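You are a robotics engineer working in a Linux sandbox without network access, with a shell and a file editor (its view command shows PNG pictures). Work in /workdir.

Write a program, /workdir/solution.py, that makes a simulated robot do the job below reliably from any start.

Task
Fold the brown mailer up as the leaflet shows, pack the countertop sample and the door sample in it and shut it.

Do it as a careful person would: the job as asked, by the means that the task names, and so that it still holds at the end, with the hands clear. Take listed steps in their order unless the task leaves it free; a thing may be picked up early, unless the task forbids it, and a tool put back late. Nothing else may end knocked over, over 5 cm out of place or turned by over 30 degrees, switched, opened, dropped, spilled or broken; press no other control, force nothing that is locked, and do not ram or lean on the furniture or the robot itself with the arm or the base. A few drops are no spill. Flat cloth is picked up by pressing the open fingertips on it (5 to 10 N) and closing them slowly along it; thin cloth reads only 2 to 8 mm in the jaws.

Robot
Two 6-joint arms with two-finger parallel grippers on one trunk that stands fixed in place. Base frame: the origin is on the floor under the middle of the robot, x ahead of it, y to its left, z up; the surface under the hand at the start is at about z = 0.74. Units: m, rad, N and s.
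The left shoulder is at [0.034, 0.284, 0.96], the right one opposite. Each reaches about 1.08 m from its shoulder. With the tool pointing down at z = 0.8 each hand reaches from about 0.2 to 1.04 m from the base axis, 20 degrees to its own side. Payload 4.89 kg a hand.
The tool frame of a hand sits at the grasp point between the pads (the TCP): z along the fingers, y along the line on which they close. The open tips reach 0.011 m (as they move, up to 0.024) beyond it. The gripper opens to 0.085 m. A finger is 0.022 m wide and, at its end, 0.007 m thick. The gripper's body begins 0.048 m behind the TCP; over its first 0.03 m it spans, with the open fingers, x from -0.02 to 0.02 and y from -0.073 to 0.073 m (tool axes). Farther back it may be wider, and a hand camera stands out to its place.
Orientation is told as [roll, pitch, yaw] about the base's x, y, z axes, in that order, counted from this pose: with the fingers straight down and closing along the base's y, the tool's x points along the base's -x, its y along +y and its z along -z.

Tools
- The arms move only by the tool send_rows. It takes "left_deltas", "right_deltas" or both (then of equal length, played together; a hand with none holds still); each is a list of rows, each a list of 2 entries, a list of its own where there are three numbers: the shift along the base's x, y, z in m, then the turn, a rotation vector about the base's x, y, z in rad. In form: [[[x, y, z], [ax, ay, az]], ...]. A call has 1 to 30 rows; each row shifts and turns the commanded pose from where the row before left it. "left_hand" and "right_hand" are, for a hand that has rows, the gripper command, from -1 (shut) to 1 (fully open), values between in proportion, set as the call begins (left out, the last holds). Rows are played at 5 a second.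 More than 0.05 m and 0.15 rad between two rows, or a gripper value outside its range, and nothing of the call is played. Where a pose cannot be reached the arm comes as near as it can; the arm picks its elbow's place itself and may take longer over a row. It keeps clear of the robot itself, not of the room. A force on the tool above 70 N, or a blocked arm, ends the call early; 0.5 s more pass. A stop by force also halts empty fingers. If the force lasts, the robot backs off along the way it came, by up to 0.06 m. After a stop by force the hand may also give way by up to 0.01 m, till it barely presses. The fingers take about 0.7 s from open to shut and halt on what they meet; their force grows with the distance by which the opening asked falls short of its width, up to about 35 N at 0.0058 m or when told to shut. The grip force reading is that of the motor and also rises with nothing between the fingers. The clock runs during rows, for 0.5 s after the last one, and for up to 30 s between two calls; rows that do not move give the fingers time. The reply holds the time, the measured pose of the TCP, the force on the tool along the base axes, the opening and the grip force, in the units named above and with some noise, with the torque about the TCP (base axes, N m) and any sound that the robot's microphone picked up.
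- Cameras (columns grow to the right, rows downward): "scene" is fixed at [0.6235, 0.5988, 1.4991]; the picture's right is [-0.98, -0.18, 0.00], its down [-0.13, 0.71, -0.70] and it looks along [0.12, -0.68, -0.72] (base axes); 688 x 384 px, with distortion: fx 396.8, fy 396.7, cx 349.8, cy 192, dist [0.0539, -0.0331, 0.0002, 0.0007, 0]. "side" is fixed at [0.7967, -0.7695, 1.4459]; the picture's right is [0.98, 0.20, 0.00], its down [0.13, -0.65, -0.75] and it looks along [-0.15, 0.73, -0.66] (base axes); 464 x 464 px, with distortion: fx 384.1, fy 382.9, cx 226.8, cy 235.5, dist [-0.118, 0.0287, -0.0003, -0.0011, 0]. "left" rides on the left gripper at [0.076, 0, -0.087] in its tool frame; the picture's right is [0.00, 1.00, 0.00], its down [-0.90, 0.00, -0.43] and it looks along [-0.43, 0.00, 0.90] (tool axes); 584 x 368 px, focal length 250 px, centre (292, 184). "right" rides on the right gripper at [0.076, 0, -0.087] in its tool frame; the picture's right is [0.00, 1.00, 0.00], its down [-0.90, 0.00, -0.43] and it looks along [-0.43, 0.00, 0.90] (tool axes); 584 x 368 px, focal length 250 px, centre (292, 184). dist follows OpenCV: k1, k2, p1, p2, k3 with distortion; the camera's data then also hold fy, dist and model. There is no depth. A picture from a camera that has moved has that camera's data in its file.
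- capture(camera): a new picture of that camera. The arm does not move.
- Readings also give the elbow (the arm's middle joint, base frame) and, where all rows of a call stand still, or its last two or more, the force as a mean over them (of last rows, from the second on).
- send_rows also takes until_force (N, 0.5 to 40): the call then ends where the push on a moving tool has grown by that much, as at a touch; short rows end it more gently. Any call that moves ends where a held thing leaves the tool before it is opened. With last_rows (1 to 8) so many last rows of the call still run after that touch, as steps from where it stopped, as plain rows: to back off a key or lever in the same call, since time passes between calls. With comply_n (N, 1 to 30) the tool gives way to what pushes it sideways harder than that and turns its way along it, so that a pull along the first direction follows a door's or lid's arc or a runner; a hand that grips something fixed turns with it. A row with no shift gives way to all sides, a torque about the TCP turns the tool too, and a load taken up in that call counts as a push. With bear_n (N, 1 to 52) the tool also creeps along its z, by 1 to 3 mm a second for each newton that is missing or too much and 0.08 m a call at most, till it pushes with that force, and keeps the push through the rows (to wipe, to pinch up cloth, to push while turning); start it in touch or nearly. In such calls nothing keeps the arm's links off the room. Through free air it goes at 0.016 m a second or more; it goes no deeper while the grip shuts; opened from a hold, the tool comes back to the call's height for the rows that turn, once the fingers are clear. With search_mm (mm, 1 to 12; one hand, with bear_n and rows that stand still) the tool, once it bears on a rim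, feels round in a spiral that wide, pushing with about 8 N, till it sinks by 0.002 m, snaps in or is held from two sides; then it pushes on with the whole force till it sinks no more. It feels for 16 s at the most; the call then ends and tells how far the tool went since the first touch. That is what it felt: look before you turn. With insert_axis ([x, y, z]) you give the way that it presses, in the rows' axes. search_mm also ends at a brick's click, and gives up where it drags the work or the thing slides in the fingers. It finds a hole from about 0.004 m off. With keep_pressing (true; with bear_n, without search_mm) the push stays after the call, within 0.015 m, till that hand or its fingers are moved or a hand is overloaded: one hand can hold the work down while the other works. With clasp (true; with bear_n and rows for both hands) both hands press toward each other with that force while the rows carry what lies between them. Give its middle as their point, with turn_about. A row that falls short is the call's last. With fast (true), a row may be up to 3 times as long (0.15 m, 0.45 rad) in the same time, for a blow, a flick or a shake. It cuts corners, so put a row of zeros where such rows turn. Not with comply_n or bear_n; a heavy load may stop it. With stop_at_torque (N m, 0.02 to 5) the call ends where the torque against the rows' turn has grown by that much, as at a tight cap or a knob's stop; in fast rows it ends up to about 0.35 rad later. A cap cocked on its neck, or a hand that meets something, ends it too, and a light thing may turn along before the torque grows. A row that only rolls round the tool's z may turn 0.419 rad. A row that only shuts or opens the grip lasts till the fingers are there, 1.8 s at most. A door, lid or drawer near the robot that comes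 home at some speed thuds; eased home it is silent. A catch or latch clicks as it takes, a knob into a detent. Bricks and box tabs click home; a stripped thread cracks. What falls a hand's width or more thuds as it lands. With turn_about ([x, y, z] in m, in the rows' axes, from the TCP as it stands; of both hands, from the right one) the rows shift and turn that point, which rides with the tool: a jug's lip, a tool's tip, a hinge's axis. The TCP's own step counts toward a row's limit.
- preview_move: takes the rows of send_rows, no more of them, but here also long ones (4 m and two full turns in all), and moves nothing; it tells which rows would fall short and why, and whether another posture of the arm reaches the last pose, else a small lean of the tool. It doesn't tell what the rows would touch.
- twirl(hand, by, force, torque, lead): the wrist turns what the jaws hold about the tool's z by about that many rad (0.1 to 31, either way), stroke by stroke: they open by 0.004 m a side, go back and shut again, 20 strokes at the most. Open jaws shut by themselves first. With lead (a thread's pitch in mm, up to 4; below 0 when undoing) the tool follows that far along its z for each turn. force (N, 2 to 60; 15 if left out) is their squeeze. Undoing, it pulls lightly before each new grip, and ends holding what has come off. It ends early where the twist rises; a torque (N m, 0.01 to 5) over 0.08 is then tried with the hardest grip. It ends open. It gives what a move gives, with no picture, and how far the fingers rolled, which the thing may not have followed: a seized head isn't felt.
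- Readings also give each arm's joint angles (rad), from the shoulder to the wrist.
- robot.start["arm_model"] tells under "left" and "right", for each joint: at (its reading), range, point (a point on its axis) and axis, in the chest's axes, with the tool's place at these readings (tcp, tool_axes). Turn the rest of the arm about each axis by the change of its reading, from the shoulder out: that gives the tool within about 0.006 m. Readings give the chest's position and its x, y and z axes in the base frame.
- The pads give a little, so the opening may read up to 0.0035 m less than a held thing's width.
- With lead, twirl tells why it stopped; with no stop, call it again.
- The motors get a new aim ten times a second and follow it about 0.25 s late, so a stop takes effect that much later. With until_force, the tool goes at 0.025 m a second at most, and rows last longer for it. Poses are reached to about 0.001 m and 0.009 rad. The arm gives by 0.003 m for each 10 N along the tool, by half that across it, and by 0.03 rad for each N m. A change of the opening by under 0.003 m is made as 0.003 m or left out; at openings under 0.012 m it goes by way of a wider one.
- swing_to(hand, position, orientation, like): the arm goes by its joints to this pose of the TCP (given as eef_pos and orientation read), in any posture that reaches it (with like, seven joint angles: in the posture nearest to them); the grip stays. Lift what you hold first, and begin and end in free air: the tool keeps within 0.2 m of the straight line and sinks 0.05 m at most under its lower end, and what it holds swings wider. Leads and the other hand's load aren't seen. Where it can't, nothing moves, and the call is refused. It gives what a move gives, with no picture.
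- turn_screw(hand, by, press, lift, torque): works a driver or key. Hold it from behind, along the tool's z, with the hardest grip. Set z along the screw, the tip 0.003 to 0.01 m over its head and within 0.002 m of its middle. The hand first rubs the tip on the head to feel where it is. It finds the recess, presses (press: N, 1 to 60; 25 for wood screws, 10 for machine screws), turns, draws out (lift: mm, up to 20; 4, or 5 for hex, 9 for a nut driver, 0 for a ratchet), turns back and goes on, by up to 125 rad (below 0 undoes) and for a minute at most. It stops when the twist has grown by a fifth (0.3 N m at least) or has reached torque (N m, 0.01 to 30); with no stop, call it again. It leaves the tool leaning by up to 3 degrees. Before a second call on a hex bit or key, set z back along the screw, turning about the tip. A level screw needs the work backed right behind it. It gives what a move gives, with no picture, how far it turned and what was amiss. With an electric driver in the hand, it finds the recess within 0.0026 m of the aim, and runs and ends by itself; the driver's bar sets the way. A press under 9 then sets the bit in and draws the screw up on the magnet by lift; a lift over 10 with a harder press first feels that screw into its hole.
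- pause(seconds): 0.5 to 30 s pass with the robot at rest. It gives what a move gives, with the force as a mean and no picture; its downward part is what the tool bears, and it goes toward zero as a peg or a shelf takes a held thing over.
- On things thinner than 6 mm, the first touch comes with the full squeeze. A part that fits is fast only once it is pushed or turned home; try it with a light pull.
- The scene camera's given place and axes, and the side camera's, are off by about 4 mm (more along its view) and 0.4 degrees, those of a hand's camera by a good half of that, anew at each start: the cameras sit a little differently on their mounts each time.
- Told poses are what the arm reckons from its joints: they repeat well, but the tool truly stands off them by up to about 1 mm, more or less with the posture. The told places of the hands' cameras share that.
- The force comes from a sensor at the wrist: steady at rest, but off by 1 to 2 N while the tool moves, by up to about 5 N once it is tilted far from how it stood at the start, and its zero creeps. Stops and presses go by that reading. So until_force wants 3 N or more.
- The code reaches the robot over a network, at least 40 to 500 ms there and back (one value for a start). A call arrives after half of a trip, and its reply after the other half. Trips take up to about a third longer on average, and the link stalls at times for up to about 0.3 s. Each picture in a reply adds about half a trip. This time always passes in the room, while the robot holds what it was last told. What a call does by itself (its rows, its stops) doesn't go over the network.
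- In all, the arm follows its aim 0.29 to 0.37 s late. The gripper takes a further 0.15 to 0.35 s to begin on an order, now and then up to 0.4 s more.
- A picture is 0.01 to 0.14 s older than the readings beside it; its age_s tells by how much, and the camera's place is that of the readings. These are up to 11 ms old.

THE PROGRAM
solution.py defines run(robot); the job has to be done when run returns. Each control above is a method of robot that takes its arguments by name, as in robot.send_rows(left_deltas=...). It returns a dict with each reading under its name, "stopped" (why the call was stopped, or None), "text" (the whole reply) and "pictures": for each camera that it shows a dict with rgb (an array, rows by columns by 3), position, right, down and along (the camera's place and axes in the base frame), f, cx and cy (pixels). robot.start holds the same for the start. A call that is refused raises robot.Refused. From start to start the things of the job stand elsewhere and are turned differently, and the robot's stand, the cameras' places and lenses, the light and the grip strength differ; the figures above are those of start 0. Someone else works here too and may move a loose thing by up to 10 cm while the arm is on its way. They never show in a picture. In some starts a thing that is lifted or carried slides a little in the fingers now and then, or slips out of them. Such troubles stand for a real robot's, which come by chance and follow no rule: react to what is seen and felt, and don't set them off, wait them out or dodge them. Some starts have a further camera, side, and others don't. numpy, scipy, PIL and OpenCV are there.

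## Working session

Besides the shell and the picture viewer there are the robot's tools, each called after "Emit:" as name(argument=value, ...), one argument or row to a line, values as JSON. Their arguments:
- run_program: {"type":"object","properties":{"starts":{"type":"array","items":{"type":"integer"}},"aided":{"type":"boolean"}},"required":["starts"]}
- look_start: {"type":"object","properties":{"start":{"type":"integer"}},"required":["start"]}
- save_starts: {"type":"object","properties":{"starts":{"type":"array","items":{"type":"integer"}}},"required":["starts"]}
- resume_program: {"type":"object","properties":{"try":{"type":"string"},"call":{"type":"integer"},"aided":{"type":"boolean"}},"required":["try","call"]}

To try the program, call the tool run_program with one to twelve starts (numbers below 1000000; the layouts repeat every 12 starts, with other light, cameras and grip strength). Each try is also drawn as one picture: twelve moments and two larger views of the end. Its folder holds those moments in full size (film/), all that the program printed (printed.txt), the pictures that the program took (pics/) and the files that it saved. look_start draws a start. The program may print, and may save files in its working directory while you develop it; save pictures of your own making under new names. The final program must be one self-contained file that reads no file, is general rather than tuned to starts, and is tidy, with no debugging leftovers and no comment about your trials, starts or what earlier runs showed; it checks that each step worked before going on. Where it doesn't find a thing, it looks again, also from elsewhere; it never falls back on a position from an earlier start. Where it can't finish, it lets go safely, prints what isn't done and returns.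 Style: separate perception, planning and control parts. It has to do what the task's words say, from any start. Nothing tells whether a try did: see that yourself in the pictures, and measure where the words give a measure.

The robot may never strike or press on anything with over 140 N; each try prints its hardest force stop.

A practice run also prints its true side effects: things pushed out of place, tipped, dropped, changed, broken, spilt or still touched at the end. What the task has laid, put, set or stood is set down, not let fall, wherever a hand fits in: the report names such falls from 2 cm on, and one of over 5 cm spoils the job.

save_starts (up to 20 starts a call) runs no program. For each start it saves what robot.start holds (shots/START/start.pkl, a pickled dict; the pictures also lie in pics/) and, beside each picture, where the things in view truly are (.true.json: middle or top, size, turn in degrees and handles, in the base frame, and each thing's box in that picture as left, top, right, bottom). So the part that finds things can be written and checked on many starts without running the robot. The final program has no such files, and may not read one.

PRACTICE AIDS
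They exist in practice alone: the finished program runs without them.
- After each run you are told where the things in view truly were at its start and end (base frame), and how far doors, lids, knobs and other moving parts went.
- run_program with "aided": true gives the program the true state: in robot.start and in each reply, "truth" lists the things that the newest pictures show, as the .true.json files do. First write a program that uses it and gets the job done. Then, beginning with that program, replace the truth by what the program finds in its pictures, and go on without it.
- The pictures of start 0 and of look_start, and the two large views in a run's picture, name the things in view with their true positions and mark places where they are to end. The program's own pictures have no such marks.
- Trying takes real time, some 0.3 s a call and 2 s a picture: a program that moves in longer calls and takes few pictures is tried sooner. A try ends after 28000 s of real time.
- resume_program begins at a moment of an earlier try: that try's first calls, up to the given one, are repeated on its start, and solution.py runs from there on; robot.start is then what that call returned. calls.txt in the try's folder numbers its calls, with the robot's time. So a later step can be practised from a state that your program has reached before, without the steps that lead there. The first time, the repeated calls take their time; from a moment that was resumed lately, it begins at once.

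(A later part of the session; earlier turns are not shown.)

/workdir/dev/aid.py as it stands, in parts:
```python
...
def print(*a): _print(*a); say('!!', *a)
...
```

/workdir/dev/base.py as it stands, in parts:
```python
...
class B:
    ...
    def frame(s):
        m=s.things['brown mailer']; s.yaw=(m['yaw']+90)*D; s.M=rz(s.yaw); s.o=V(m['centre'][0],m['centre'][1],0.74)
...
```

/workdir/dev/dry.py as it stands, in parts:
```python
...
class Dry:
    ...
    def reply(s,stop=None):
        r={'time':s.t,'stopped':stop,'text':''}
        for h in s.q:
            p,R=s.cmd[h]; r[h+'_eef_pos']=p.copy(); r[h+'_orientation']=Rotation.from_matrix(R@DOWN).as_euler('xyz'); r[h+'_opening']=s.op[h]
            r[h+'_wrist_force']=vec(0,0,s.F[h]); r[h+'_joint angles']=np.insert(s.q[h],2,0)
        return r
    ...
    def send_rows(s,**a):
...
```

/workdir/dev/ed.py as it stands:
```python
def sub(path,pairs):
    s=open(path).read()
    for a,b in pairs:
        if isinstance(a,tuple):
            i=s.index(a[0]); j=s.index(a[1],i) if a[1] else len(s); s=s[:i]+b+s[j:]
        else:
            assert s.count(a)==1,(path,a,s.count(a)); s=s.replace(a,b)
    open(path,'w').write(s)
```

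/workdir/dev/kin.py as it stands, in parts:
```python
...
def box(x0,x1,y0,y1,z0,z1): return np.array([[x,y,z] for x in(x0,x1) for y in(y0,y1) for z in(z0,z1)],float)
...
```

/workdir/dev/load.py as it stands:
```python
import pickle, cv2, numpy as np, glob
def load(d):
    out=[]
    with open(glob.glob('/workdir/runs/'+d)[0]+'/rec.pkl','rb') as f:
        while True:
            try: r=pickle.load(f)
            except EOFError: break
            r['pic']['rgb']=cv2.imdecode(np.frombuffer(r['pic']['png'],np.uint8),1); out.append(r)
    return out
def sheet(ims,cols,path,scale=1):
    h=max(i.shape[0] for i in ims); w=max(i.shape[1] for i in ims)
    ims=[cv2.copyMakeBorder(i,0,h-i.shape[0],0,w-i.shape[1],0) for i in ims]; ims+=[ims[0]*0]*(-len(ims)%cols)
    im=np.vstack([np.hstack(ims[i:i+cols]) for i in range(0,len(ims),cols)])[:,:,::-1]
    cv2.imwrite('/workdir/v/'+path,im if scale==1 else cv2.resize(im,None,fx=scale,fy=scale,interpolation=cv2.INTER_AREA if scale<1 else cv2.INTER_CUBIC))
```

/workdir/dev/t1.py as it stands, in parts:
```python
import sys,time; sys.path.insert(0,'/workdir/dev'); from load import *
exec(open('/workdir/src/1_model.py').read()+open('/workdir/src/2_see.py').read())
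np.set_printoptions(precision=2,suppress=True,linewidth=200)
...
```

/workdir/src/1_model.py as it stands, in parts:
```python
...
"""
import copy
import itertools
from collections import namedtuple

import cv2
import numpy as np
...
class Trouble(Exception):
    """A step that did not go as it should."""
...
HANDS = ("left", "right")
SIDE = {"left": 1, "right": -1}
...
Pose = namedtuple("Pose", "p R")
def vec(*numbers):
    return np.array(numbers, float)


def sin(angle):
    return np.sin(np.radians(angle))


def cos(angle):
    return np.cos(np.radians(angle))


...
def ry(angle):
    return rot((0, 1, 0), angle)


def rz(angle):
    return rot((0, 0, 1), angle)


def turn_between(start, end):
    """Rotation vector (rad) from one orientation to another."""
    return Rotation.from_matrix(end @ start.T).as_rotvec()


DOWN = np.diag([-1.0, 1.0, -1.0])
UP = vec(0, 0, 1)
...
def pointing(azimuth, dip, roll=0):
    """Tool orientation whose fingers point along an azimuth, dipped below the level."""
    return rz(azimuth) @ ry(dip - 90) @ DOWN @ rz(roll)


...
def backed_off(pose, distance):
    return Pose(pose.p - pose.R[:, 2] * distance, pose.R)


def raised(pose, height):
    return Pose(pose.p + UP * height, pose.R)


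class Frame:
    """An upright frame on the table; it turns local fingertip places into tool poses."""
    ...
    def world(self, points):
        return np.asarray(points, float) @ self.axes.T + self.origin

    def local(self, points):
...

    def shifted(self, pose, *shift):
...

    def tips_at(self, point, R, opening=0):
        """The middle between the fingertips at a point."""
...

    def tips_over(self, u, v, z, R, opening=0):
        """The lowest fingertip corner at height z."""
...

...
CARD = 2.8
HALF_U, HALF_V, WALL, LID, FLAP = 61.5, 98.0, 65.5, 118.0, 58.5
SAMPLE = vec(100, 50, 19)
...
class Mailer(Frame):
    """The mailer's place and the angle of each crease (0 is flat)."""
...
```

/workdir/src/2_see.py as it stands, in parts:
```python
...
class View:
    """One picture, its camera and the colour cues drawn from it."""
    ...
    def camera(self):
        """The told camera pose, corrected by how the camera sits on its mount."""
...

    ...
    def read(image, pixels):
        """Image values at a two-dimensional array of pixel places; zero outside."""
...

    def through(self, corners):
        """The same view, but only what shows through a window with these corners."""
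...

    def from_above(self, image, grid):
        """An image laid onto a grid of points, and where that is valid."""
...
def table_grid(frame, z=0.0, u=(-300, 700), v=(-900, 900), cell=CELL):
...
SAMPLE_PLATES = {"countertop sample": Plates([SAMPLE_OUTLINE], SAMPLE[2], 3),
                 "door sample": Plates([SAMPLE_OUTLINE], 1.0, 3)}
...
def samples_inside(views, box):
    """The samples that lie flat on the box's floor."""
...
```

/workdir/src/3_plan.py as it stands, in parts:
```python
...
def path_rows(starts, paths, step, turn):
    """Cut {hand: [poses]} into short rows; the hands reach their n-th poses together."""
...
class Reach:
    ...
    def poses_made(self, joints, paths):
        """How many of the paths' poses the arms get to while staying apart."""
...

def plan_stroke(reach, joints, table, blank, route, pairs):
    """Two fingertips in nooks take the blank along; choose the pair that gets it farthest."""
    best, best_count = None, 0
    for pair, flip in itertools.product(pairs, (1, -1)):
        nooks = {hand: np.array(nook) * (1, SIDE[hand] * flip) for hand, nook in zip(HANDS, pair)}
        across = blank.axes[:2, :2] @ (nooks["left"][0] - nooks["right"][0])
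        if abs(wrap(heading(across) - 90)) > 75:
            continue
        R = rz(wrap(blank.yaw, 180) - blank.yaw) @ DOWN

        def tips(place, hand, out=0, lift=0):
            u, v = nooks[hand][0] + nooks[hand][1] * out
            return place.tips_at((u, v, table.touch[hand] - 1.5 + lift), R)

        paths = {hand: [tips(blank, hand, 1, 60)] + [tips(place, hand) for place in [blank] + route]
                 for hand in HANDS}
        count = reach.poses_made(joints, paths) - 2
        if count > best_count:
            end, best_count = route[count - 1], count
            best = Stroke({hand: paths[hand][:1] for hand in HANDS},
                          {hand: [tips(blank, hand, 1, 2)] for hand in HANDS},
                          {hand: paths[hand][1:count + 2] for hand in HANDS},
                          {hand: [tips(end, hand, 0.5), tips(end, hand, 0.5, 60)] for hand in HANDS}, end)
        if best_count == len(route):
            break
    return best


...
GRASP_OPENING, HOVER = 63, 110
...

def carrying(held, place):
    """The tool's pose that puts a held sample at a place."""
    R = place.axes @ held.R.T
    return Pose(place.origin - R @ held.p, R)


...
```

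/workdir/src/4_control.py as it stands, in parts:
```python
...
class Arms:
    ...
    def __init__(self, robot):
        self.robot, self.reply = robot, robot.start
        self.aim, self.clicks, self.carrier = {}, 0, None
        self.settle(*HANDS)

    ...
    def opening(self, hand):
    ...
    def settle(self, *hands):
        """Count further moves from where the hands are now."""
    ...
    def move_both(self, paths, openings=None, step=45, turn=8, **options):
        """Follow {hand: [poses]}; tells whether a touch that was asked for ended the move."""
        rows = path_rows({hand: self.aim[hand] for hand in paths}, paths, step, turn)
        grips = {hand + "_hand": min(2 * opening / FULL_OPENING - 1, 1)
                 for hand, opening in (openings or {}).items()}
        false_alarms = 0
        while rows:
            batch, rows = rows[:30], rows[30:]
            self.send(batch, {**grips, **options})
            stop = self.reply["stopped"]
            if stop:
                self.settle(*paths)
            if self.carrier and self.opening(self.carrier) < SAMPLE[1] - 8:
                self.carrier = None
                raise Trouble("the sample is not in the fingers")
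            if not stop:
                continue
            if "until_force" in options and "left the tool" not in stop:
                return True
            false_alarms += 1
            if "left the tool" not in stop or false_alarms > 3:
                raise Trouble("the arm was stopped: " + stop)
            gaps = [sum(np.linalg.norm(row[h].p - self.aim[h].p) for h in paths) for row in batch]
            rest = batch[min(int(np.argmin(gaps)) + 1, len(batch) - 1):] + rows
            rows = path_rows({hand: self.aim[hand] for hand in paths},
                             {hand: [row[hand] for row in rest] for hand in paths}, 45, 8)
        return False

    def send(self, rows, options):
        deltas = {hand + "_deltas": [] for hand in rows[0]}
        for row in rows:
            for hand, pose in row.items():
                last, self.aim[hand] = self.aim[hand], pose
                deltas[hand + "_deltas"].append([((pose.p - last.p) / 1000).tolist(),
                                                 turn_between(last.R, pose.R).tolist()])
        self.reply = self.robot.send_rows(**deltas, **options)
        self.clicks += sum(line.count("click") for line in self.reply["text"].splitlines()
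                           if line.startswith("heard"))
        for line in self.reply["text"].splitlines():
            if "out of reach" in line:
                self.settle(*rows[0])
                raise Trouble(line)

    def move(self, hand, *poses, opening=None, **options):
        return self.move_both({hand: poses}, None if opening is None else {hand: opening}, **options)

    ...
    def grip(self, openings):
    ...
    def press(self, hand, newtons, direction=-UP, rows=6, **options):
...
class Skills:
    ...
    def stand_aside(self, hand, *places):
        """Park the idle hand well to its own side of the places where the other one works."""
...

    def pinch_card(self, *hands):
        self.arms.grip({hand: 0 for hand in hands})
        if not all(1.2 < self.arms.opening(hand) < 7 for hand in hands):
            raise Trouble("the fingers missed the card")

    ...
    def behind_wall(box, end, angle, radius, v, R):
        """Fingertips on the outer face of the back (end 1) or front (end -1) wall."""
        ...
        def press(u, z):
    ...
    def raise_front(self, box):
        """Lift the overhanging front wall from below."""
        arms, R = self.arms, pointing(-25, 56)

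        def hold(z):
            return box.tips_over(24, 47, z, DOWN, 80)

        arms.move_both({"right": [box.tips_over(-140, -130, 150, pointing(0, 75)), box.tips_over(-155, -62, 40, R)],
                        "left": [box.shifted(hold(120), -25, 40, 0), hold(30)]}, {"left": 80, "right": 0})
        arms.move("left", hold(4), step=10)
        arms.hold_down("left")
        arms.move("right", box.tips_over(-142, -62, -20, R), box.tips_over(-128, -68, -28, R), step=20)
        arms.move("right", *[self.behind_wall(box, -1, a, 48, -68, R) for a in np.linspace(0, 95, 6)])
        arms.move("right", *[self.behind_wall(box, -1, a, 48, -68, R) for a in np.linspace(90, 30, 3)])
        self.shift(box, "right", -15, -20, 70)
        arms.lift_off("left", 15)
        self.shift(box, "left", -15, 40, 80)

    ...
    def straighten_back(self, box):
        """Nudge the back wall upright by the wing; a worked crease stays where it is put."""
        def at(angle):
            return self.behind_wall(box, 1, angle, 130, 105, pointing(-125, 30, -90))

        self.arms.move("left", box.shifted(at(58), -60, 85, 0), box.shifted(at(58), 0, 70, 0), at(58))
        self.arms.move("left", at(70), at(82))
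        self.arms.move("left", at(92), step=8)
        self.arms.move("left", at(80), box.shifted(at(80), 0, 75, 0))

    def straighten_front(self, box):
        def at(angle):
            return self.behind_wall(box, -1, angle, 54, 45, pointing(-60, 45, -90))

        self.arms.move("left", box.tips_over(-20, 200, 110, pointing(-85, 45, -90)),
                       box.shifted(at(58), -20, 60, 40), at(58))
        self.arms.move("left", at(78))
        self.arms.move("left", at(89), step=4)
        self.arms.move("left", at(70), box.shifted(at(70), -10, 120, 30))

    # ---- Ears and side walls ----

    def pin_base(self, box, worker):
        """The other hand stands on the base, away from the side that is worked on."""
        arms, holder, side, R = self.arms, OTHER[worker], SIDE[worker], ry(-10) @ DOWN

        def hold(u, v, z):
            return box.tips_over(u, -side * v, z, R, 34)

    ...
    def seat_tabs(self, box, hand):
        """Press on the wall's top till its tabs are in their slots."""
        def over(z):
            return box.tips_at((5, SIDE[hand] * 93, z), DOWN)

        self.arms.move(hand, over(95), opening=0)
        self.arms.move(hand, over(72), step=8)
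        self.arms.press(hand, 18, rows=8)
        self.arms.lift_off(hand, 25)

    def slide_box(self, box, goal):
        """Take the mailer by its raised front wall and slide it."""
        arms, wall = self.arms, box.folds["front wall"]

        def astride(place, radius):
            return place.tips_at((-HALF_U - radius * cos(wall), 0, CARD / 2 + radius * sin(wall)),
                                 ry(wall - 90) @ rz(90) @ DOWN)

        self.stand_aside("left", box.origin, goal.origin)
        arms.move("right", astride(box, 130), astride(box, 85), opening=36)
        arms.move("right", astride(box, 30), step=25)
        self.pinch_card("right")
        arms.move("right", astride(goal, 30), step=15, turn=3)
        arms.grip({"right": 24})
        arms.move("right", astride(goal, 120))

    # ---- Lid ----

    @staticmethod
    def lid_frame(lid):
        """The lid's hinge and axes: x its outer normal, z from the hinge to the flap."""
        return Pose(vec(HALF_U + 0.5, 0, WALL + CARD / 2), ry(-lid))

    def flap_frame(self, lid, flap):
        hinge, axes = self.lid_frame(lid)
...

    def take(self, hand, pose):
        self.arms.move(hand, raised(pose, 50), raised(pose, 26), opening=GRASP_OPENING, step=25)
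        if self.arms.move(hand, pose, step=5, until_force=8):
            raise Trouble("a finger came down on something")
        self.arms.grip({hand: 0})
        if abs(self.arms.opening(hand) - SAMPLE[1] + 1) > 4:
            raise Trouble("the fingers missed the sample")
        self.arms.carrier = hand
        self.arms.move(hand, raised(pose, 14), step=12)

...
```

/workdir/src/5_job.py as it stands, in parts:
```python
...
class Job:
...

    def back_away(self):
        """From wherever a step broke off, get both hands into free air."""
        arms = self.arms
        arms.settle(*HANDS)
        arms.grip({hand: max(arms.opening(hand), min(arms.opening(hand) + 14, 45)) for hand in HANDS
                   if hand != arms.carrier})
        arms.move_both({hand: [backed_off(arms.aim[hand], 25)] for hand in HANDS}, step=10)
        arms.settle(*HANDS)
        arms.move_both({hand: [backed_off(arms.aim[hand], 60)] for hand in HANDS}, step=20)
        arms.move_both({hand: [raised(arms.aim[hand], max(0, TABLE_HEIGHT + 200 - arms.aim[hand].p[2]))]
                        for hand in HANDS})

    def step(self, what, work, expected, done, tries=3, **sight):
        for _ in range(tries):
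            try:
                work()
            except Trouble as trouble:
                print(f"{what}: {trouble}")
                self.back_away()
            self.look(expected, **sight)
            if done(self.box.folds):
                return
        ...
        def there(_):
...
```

```bash
cd /workdir
cat > /tmp/e1.py <<'E'
exec(open('/workdir/dev/ed.py').read())
sub('/workdir/src/1_model.py',[("import copy\nimport itertools\nfrom collections import namedtuple\n","import copy\nimport itertools\nfrom collections import namedtuple\nfrom contextlib import suppress\n")])
sub('/workdir/src/3_plan.py',[
("""def plan_stroke(reach, joints, table, blank, route, pairs):""",
'''def poses_clear_of_edge(table, path):
    """How many poses come before a fingertip that has left the table would run into its edge."""
    u = table.frame.local([pose.p for pose in path])[:, 0]
    farthest = np.minimum.accumulate(u)
    meets = (farthest < -4) & (u > -18) & (u > farthest + 2)
    return int(meets.argmax()) if meets.any() else len(path)


def plan_stroke(reach, joints, table, blank, route, pairs):'''),
("""        count = reach.poses_made(joints, paths) - 2
""","""        count = min(reach.poses_made(joints, paths) - 2,
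                    *[poses_clear_of_edge(table, path[1:]) - 1 for path in paths.values()])
"""),
("""def carrying(held, place):""",'''def lies_inside(box, sample):
    u, v, _ = np.abs(box.local(sample.origin))
    return box.folds["front wall"] > 70 and u < HALF_U - 20 and v < HALF_V - 25


def carrying(held, place):'''),
])
sub('/workdir/src/4_control.py',[
("        self.aim, self.clicks, self.carrier = {}, 0, None\n","        self.aim, self.clicks = {}, 0\n        self.carrier, self.trail = None, []\n"),
(("        false_alarms = 0\n","    def move(self, hand"),'''        false_alarms = 0
        while rows:
            batch = rows[:30]
            stop = self.send(batch, {**grips, **options})
            made = len(batch)
            if stop:
                self.settle(*paths)
                made = np.argmin([sum(np.linalg.norm(row[hand].p - self.aim[hand].p) for hand in paths)
                                  for row in batch])
            self.watch_load(batch[:made])
            if stop and "left the tool" in stop and false_alarms < 3:
                # Empty fingers that come off the card are reported as losing a load.
                false_alarms += 1
                rest = rows[min(made + 1, len(batch) - 1):]
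                rows = path_rows(self.aim, {hand: [row[hand] for row in rest] for hand in paths}, 45, 8)
            elif stop and "until_force" in options and "force" in stop:
                return True
            elif stop:
                raise Trouble(stop)
            else:
                rows = rows[30:]
        return False

    def send(self, rows, options):
        """Play one call's rows; tells why they were not all made, if so."""
        deltas = {hand + "_deltas": [] for hand in rows[0]}
        for row in rows:
            for hand, pose in row.items():
                last, self.aim[hand] = self.aim[hand], pose
                deltas[hand + "_deltas"].append([((pose.p - last.p) / 1000).tolist(),
                                                 turn_between(last.R, pose.R).tolist()])
        self.reply = self.robot.send_rows(**deltas, **options)
        lines = self.reply["text"].splitlines()
        self.clicks += sum(line.count("click") for line in lines if line.startswith("heard"))
        return self.reply["stopped"] or next((line for line in lines if "out of reach" in line), None)

    def watch_load(self, rows):
        """Note the way that a carried sample has come, and whether it is still there."""
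        if self.carrier:
            self.trail += [row[self.carrier] for row in rows if self.carrier in row]
            if self.opening(self.carrier) < SAMPLE[1] - 8:
                self.carrier = None
                raise Trouble("the sample has slipped out of the fingers")

'''),
("""    def pinch_card(self, *hands):""",'''    def back_away(self):
        """From wherever a step broke off, get both hands empty and into free air."""
        arms = self.arms
        arms.settle(*HANDS)
        if arms.carrier:
            self.put_back(arms.carrier)
        for hand in HANDS:
            if 1.2 < arms.opening(hand) < SAMPLE[1] + 5:
                with suppress(Trouble):
                    arms.grip({hand: arms.opening(hand) + 12})
        for distance, step in ((25, 10), (60, 20)):
            for hand in HANDS:
                with suppress(Trouble):
                    arms.settle(hand)
                    arms.move(hand, backed_off(arms.aim[hand], distance), step=step)
        for hand in HANDS:
            with suppress(Trouble):
                height = self.table.frame.origin[2] + 200 - arms.aim[hand].p[2]
                arms.move(hand, raised(arms.aim[hand], max(0, height)))

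    def pinch_card(self, *hands):'''),
("for a in np.linspace(0, 95, 6)])\n        arms.move(\"right\", *[self.behind_wall(box, -1, a, 48, -68, R) for a in np.linspace(90, 30, 3)])",
 "for a in np.linspace(0, 105, 7)])\n        arms.move(\"right\", *[self.behind_wall(box, -1, a, 48, -68, R) for a in np.linspace(90, 30, 3)])"),
(("    def straighten_front(self, box):","    # ---- Ears and side walls"),""),
("            return box.tips_at((5, SIDE[hand] * 93, z), DOWN)","            return box.tips_at((5, SIDE[hand] * 92, z), DOWN)"),
("        self.arms.press(hand, 18, rows=8)","        self.arms.press(hand, 25, rows=10)"),
(("    def slide_box(self, box, goal):","    # ---- Lid ----"),'''    def slide_box(self, box, goal):
        """Take the mailer by its front wall, slide it and set the front and back wall upright."""
        def astride(place, wall, radius):
            return place.tips_at((-HALF_U - radius * cos(wall), 0, CARD / 2 + radius * sin(wall)),
                                 ry(wall - 90) @ rz(90) @ DOWN)

        arms, wall = self.arms, box.folds["front wall"]
        self.stand_aside("left", box.origin, goal.origin)
        arms.move("right", astride(box, wall, 130), astride(box, wall, 85), opening=36)
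        arms.move("right", astride(box, wall, 30), step=25)
        self.pinch_card("right")
        arms.move("right", astride(goal, 90, 30), step=15, turn=3)
        if box.folds["back wall"] < 82:
            self.straighten_back(goal)
        arms.grip({"right": 24})
        arms.move("right", astride(goal, 90, 120))

'''),
("""        self.arms.move("left", box.shifted(at(58), -60, 85, 0), box.shifted(at(58), 0, 70, 0), at(58))
""","""        self.arms.move("left", box.tips_over(40, 235, 170, pointing(-100, 50, -90)),
                       box.shifted(at(58), -20, 95, 0), box.shifted(at(58), 0, 70, 0), at(58), opening=0)
"""),
("""        self.arms.move("left", at(80), box.shifted(at(80), 0, 75, 0))
""","""        self.arms.move("left", at(80), box.shifted(at(80), 0, 75, 0),
                       box.tips_over(40, 235, 170, pointing(-100, 50, -90)))
"""),
(("    def take(self, hand, pose):",None),'''    def grip_sample(self, hand, pose):
        arms = self.arms
        arms.move(hand, raised(pose, 50), raised(pose, 26), opening=GRASP_OPENING, step=25)
        if arms.move(hand, pose, step=5, until_force=8) and arms.pose(hand).p[2] > pose.p[2] + 5:
            raise Trouble("a finger came down on something")
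        arms.grip({hand: 0})
        if abs(arms.opening(hand) - SAMPLE[1] + 1) > 4:
            raise Trouble("the fingers missed the sample")

    def lift_sample(self, hand):
        arms = self.arms
        arms.carrier, arms.trail = hand, [arms.aim[hand]]
        arms.move(hand, raised(arms.aim[hand], 14), step=12)

    def set_down(self, hand, pose, leeway=14):
        """Lower the sample till it rests, let go and draw the fingers up."""
        arms = self.arms
        if arms.move(hand, raised(pose, 0.5), step=5, until_force=9):
            if arms.pose(hand).p[2] > pose.p[2] + leeway:
                raise Trouble("something is in the sample's way")
        arms.carrier = None
        arms.grip({hand: SAMPLE[1] + 8})
        arms.move(hand, raised(arms.aim[hand], 40), step=20)

    def put_back(self, hand):
        """Return a sample the way it came; failing that, set it down right where it is."""
        arms, (origin, *way) = self.arms, self.arms.trail
        with suppress(Trouble):
            arms.move(hand, *way[:0:-1], raised(origin, 14), step=25)
        if arms.carrier:
            with suppress(Trouble):
                self.set_down(hand, raised(arms.aim[hand], origin.p[2] - arms.aim[hand].p[2]), np.inf)

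    def push_aside(self, box, sample):
        """Push a sample in the box against the nearer side wall, to make room for the next."""
        v = box.local(sample.origin)[1]

        def at(across, z):
            return box.tips_at((0, np.sign(v) * across, z), ry(-13) @ DOWN)

        self.stand_aside("left", box.origin)
        self.arms.move("right", box.shifted(at(abs(v) - 46, 100), -15, 0, 0), at(abs(v) - 46, 50), opening=0)
        self.arms.move("right", at(abs(v) - 46, 10), step=20)
        self.arms.move("right", at(22, 10), step=8)
        self.arms.move("right", at(10, 12), at(10, 12), box.shifted(at(10, 100), -15, 0, 0))


'''),
])
E
python3 /tmp/e1.py; python3 - <<'E'
import sys; sys.path.insert(0,'/workdir/dev')
import kin,glob; from load import *
exec(''.join(open(f).read() for f in sorted(glob.glob('/workdir/src/*.py'))))
np.set_printoptions(precision=1,suppress=True,linewidth=200)
import time
for d in ('038_start1','038_start3','038_start6'):
    R=load(d); print(d,[(r['call'],r['tag']) for r in R if r['tag']!='look' and r['call']>20])
    prs=[(R[i],R[i+1]) for i in range(len(R)-1) if R[i]['tag']=='look' and R[i]['hand']=='left' and R[i+1]['hand']=='right']
    for a,b in prs[-8:-3]:
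        T=b['truth']; m=T['brown mailer']; box=Mailer((*vec(*m['centre'][:2])*1000,740),m['yaw']+90)
        vs=[View(r['pic'],r['mount'],Pose(*r['pose']),r['opening']) for r in(a,b)]
        t0=time.time(); f=samples_inside(vs,box)
        print(a['call'],'%.1fs'%(time.time()-t0),{n[:4]:(box.local(s.origin)[:2],round(s.yaw)) for n,s in f.items()},'true',{n[:4]:(box.local(vec(*t['centre'])*1000)[:2],t['yaw']) for n,t in T.items() if n.endswith(' sample')})
E
```

```text
038_start1 [(28, 'check_hold'), (38, 'pick'), (46, 'check_hold'), (67, 'pick'), (75, 'check_hold'), (305, 'pick'), (313, 'check_hold'), (316, 'check_hold'), (330, 'pick'), (338, 'check_hold'), (341, 'check_hold')]
291 0.1s {} true {'coun': (array([ 215., -278.]), -135.0), 'door': (array([ 335., -260.]), 90.0)}
301 0.1s {} true {'coun': (array([ 152., -278.]), -135.0), 'door': (array([ 272., -260.]), 90.0)}
326 0.1s {'coun': (array([ 3.7, 57.8]), -6)} true {'coun': (array([ 6., 57.]), 174.0), 'door': (array([ 272., -260.]), 90.0)}
348 0.1s {'coun': (array([ 3.6, 57.9]), -6), 'door': (array([  7.5, -20.9]), 0)} true {'coun': (array([ 6., 57.]), 174.0), 'door': (array([ -1., -21.]), 0.0)}
351 0.0s {'coun': (array([ 3.9, 57.4]), -6), 'door': (array([ -7.6, -21.6]), 0)} true {'coun': (array([ 6., 57.]), 174.0), 'door': (array([ -1., -21.]), 0.0)}
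038_start3 [(28, 'check_hold'), (249, 'pick'), (257, 'check_hold'), (260, 'check_hold'), (274, 'pick'), (282, 'check_hold'), (285, 'check_hold')]
235 0.1s {} true {'coun': (array([ 278., -253.]), 90.0), 'door': (array([ 165., -285.]), 4.0)}
245 0.1s {} true {'coun': (array([ 174., -253.]), 90.0), 'door': (array([  61., -285.]), 4.0)}
270 0.1s {'door': (array([ 3.7, 54.3]), -6)} true {'coun': (array([ 6., 55.]), -6.0), 'door': (array([  61., -286.]), 4.0)}
292 0.1s {'door': (array([  1. , -23.3]), 1)} true {'coun': (array([ 6., 55.]), -6.0), 'door': (array([  2., -24.]), 0.0)}
295 0.1s {'door': (array([ 3.6, 54.5]), -6)} true {'coun': (array([ 6., 55.]), -6.0), 'door': (array([  2., -24.]), 0.0)}
038_start6 [(28, 'check_hold'), (38, 'pick'), (46, 'check_hold'), (264, 'pick'), (268, 'pick'), (276, 'check_hold'), (279, 'check_hold'), (293, 'pick'), (301, 'check_hold'), (304, 'check_hold')]
250 0.1s {} true {'coun': (array([  47.3, -302.2]), 45.0), 'door': (array([ 244. , -228.8]), -180.0)}
260 0.1s {} true {'coun': (array([ -22., -303.]), 45.0), 'door': (array([ 176., -233.]), -180.0)}
289 0.0s {'door': (array([ 4.7, 58.1]), -3)} true {'coun': (array([ 5., 59.]), -3.0), 'door': (array([ 176., -233.]), -180.0)}
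311 0.0s {'door': (array([  4.3, -21.8]), 0)} true {'coun': (array([ 5., 59.]), -3.0), 'door': (array([  4., -22.]), 180.0)}
314 0.1s {'coun': (array([ 4.8, 57.8]), -2), 'door': (array([  5.2, -22. ]), 1)} true {'coun': (array([ 5., 59.]), -3.0), 'door': (array([  4., -22.]), 180.0)}
```

```bash
cd /workdir && python3 - <<'E'
import sys; sys.path.insert(0,'/workdir/dev')
from load import *
ims=[]
for d,c in (('038_start3',292),('038_start6',311),('038_start1',348)):
    R=load(d); ims+=[r['pic']['rgb'][20:300,120:470] for r in R if r['call'] in(c,c+1)]
R=load('038_start6'); ims+=[r['pic']['rgb'][88:368,120:470] for r in R if r['call'] in(276,279,301)]
sheet(ims,3,'a.png',1.2)
E
```

```text
(no output)
```

View /workdir/v/a.png

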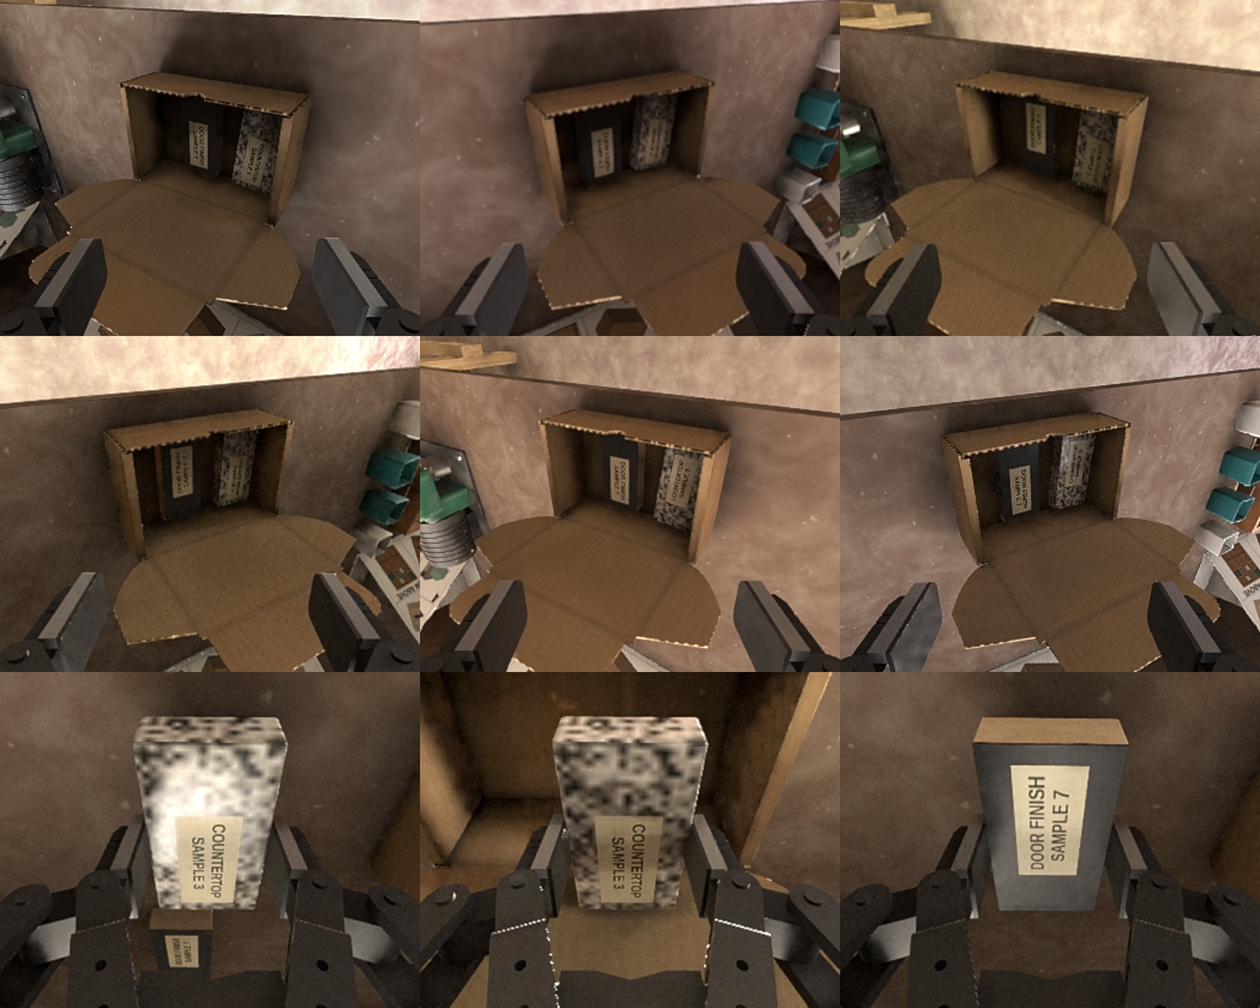

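```bash
cd /workdir && cat > dev/t7.py <<'E'
import sys,os; sys.path.insert(0,'/workdir/dev')
import glob; from load import *
exec(''.join(open(f).read() for f in sorted(glob.glob('/workdir/src/*.py'))))
np.set_printoptions(precision=2,suppress=True,linewidth=200)
rows={}
for d in sorted(glob.glob('/workdir/runs/03[678]_*'))+sys.argv[1:]:
    if not os.path.exists(d+'/rec.pkl'): continue
    R=load(os.path.basename(d)); mounts={r.get('hand'):r.get('mount',np.zeros(6)) for r in R}
    for r in R:
        if r['pose'] is None or r['tag']=='check_hold' or 'now' not in r: continue
        v=View(r['pic'],mounts[r['hand']],Pose(*r['pose']),r['opening']); m=r['truth'].get('brown mailer')
        if r['truth'].get('brown mailer lid',{}).get('now',0)>20: continue
        for n in SAMPLE_PLATES:
            if n not in r['now']: continue
            t=r['truth'][n]; s=Frame(vec(*t['centre'])*1000-UP*9.5,t['yaw']); ins=s.origin[2]>742
            top=table_grid(s,SAMPLE[2],(-70,71),(-45,46),2); u,w=np.abs(s.local(top))[...,:2].transpose(2,0,1)
            if ins:
                box=Mailer((*vec(*m['centre'][:2])*1000,740),m['yaw']+90)
                v2=v.through(box.world([(a*(HALF_U-2),b*(HALF_V-10),WALL) for a,b in((-1,-1),(1,-1),(1,1),(-1,1))]))
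            else: v2=v
            laid,valid=v2.from_above(v.brightness,top); face=(u<47)&(w<22); margin=face&((u>36)|(w>17))
            if valid[face].mean()<0.6 or (not ins and r['truth'].get('brown mailer back wall',{}).get('now',0)>20 and r['tag']!='pick'): continue
            sm=cv2.medianBlur(laid.astype(np.float32),5); tex=np.abs(laid-sm)
            z=[(u<16)&(w<10),(u>25)&(u<46)&(w<22),(u>60)|(w>37)]
            g=lambda k,p: np.percentile(laid[k&valid],p) if (k&valid).any() else np.nan
            rows.setdefault((n,bool(ins)),[]).append([np.linalg.norm(v.camera().p-s.origin),g(z[0],75)-g(z[1],35),g(z[0],75)-g(z[2],50),g(face,92)-g(z[2],50),g(face,92)-g(face,50),g(face,92)-g(face,10),g(face,50)-g(face,10),np.median(tex[margin&valid])*10,g(margin,75)-g(margin,10)])
print('dist, label-ends, label-around, p92-around, p92-p50, p92-p10, p50-p10, tex*10, margin p75-p10')
for k,a in rows.items():
    a=np.array(a); print(k,len(a))
    for p in(0,5,50,95,100): print('   ',p,np.nanpercentile(a,p,axis=0))
E
python3 dev/t7.py
```

```text
dist, label-ends, label-around, p92-around, p92-p50, p92-p10, p50-p10, tex*10, margin p75-p10
('countertop sample', False) 156
    0 [216.73   0.01   0.63   0.64   0.03   0.1    0.07   0.06   0.1 ]
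    5 [238.21   0.09   0.68   0.7    0.08   0.24   0.15   0.08   0.2 ]
    50 [587.08   0.18   0.87   0.87   0.11   0.33   0.19   0.24   0.28]
    95 [695.83   0.3    1.04   1.09   0.21   0.51   0.32   0.92   0.5 ]
    100 [727.22   0.44   1.11   1.27   0.27   0.64   0.39   1.1    0.72]
('door sample', False) 116
    0 [236.96   0.36   0.64   0.63   0.16   0.59   0.04   0.01   0.03]
    5 [238.84   0.66   0.68   0.69   0.33   0.68   0.07   0.03   0.06]
    50 [629.33   0.96   0.83   0.84   0.55   1.01   0.46   0.07   0.29]
    95 [719.62   1.17   1.01   1.02   1.07   1.23   0.59   0.18   0.47]
    100 [800.93   1.25   1.05   1.06   1.21   1.31   0.83   0.22   0.69]
('countertop sample', True) 24
    0 [365.15   0.32   0.46   0.54   0.25   0.58   0.3    0.29   0.43]
    5 [365.44   0.34   0.56   0.64   0.26   0.58   0.32   0.31   0.48]
    50 [419.84   0.42   0.98   1.06   0.32   0.76   0.42   0.52   0.64]
    95 [464.74   0.65   1.12   1.23   0.42   0.94   0.57   0.61   0.75]
    100 [465.29   0.66   1.15   1.36   0.44   0.94   0.59   0.67   0.77]
('door sample', True) 18
    0 [378.65   0.92   0.92   1.     0.48   1.17   0.24   0.1    0.13]
    5 [378.72   1.08   0.96   1.     0.49   1.18   0.34   0.11   0.16]
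    50 [434.21   1.18   1.13   1.15   0.78   1.27   0.58   0.15   0.26]
    95 [445.52   1.49   1.34   1.34   1.02   1.57   0.86   0.22   0.6 ]
    100 [446.81   1.52   1.4    1.34   1.03   1.59   0.96   0.27   0.63]
```

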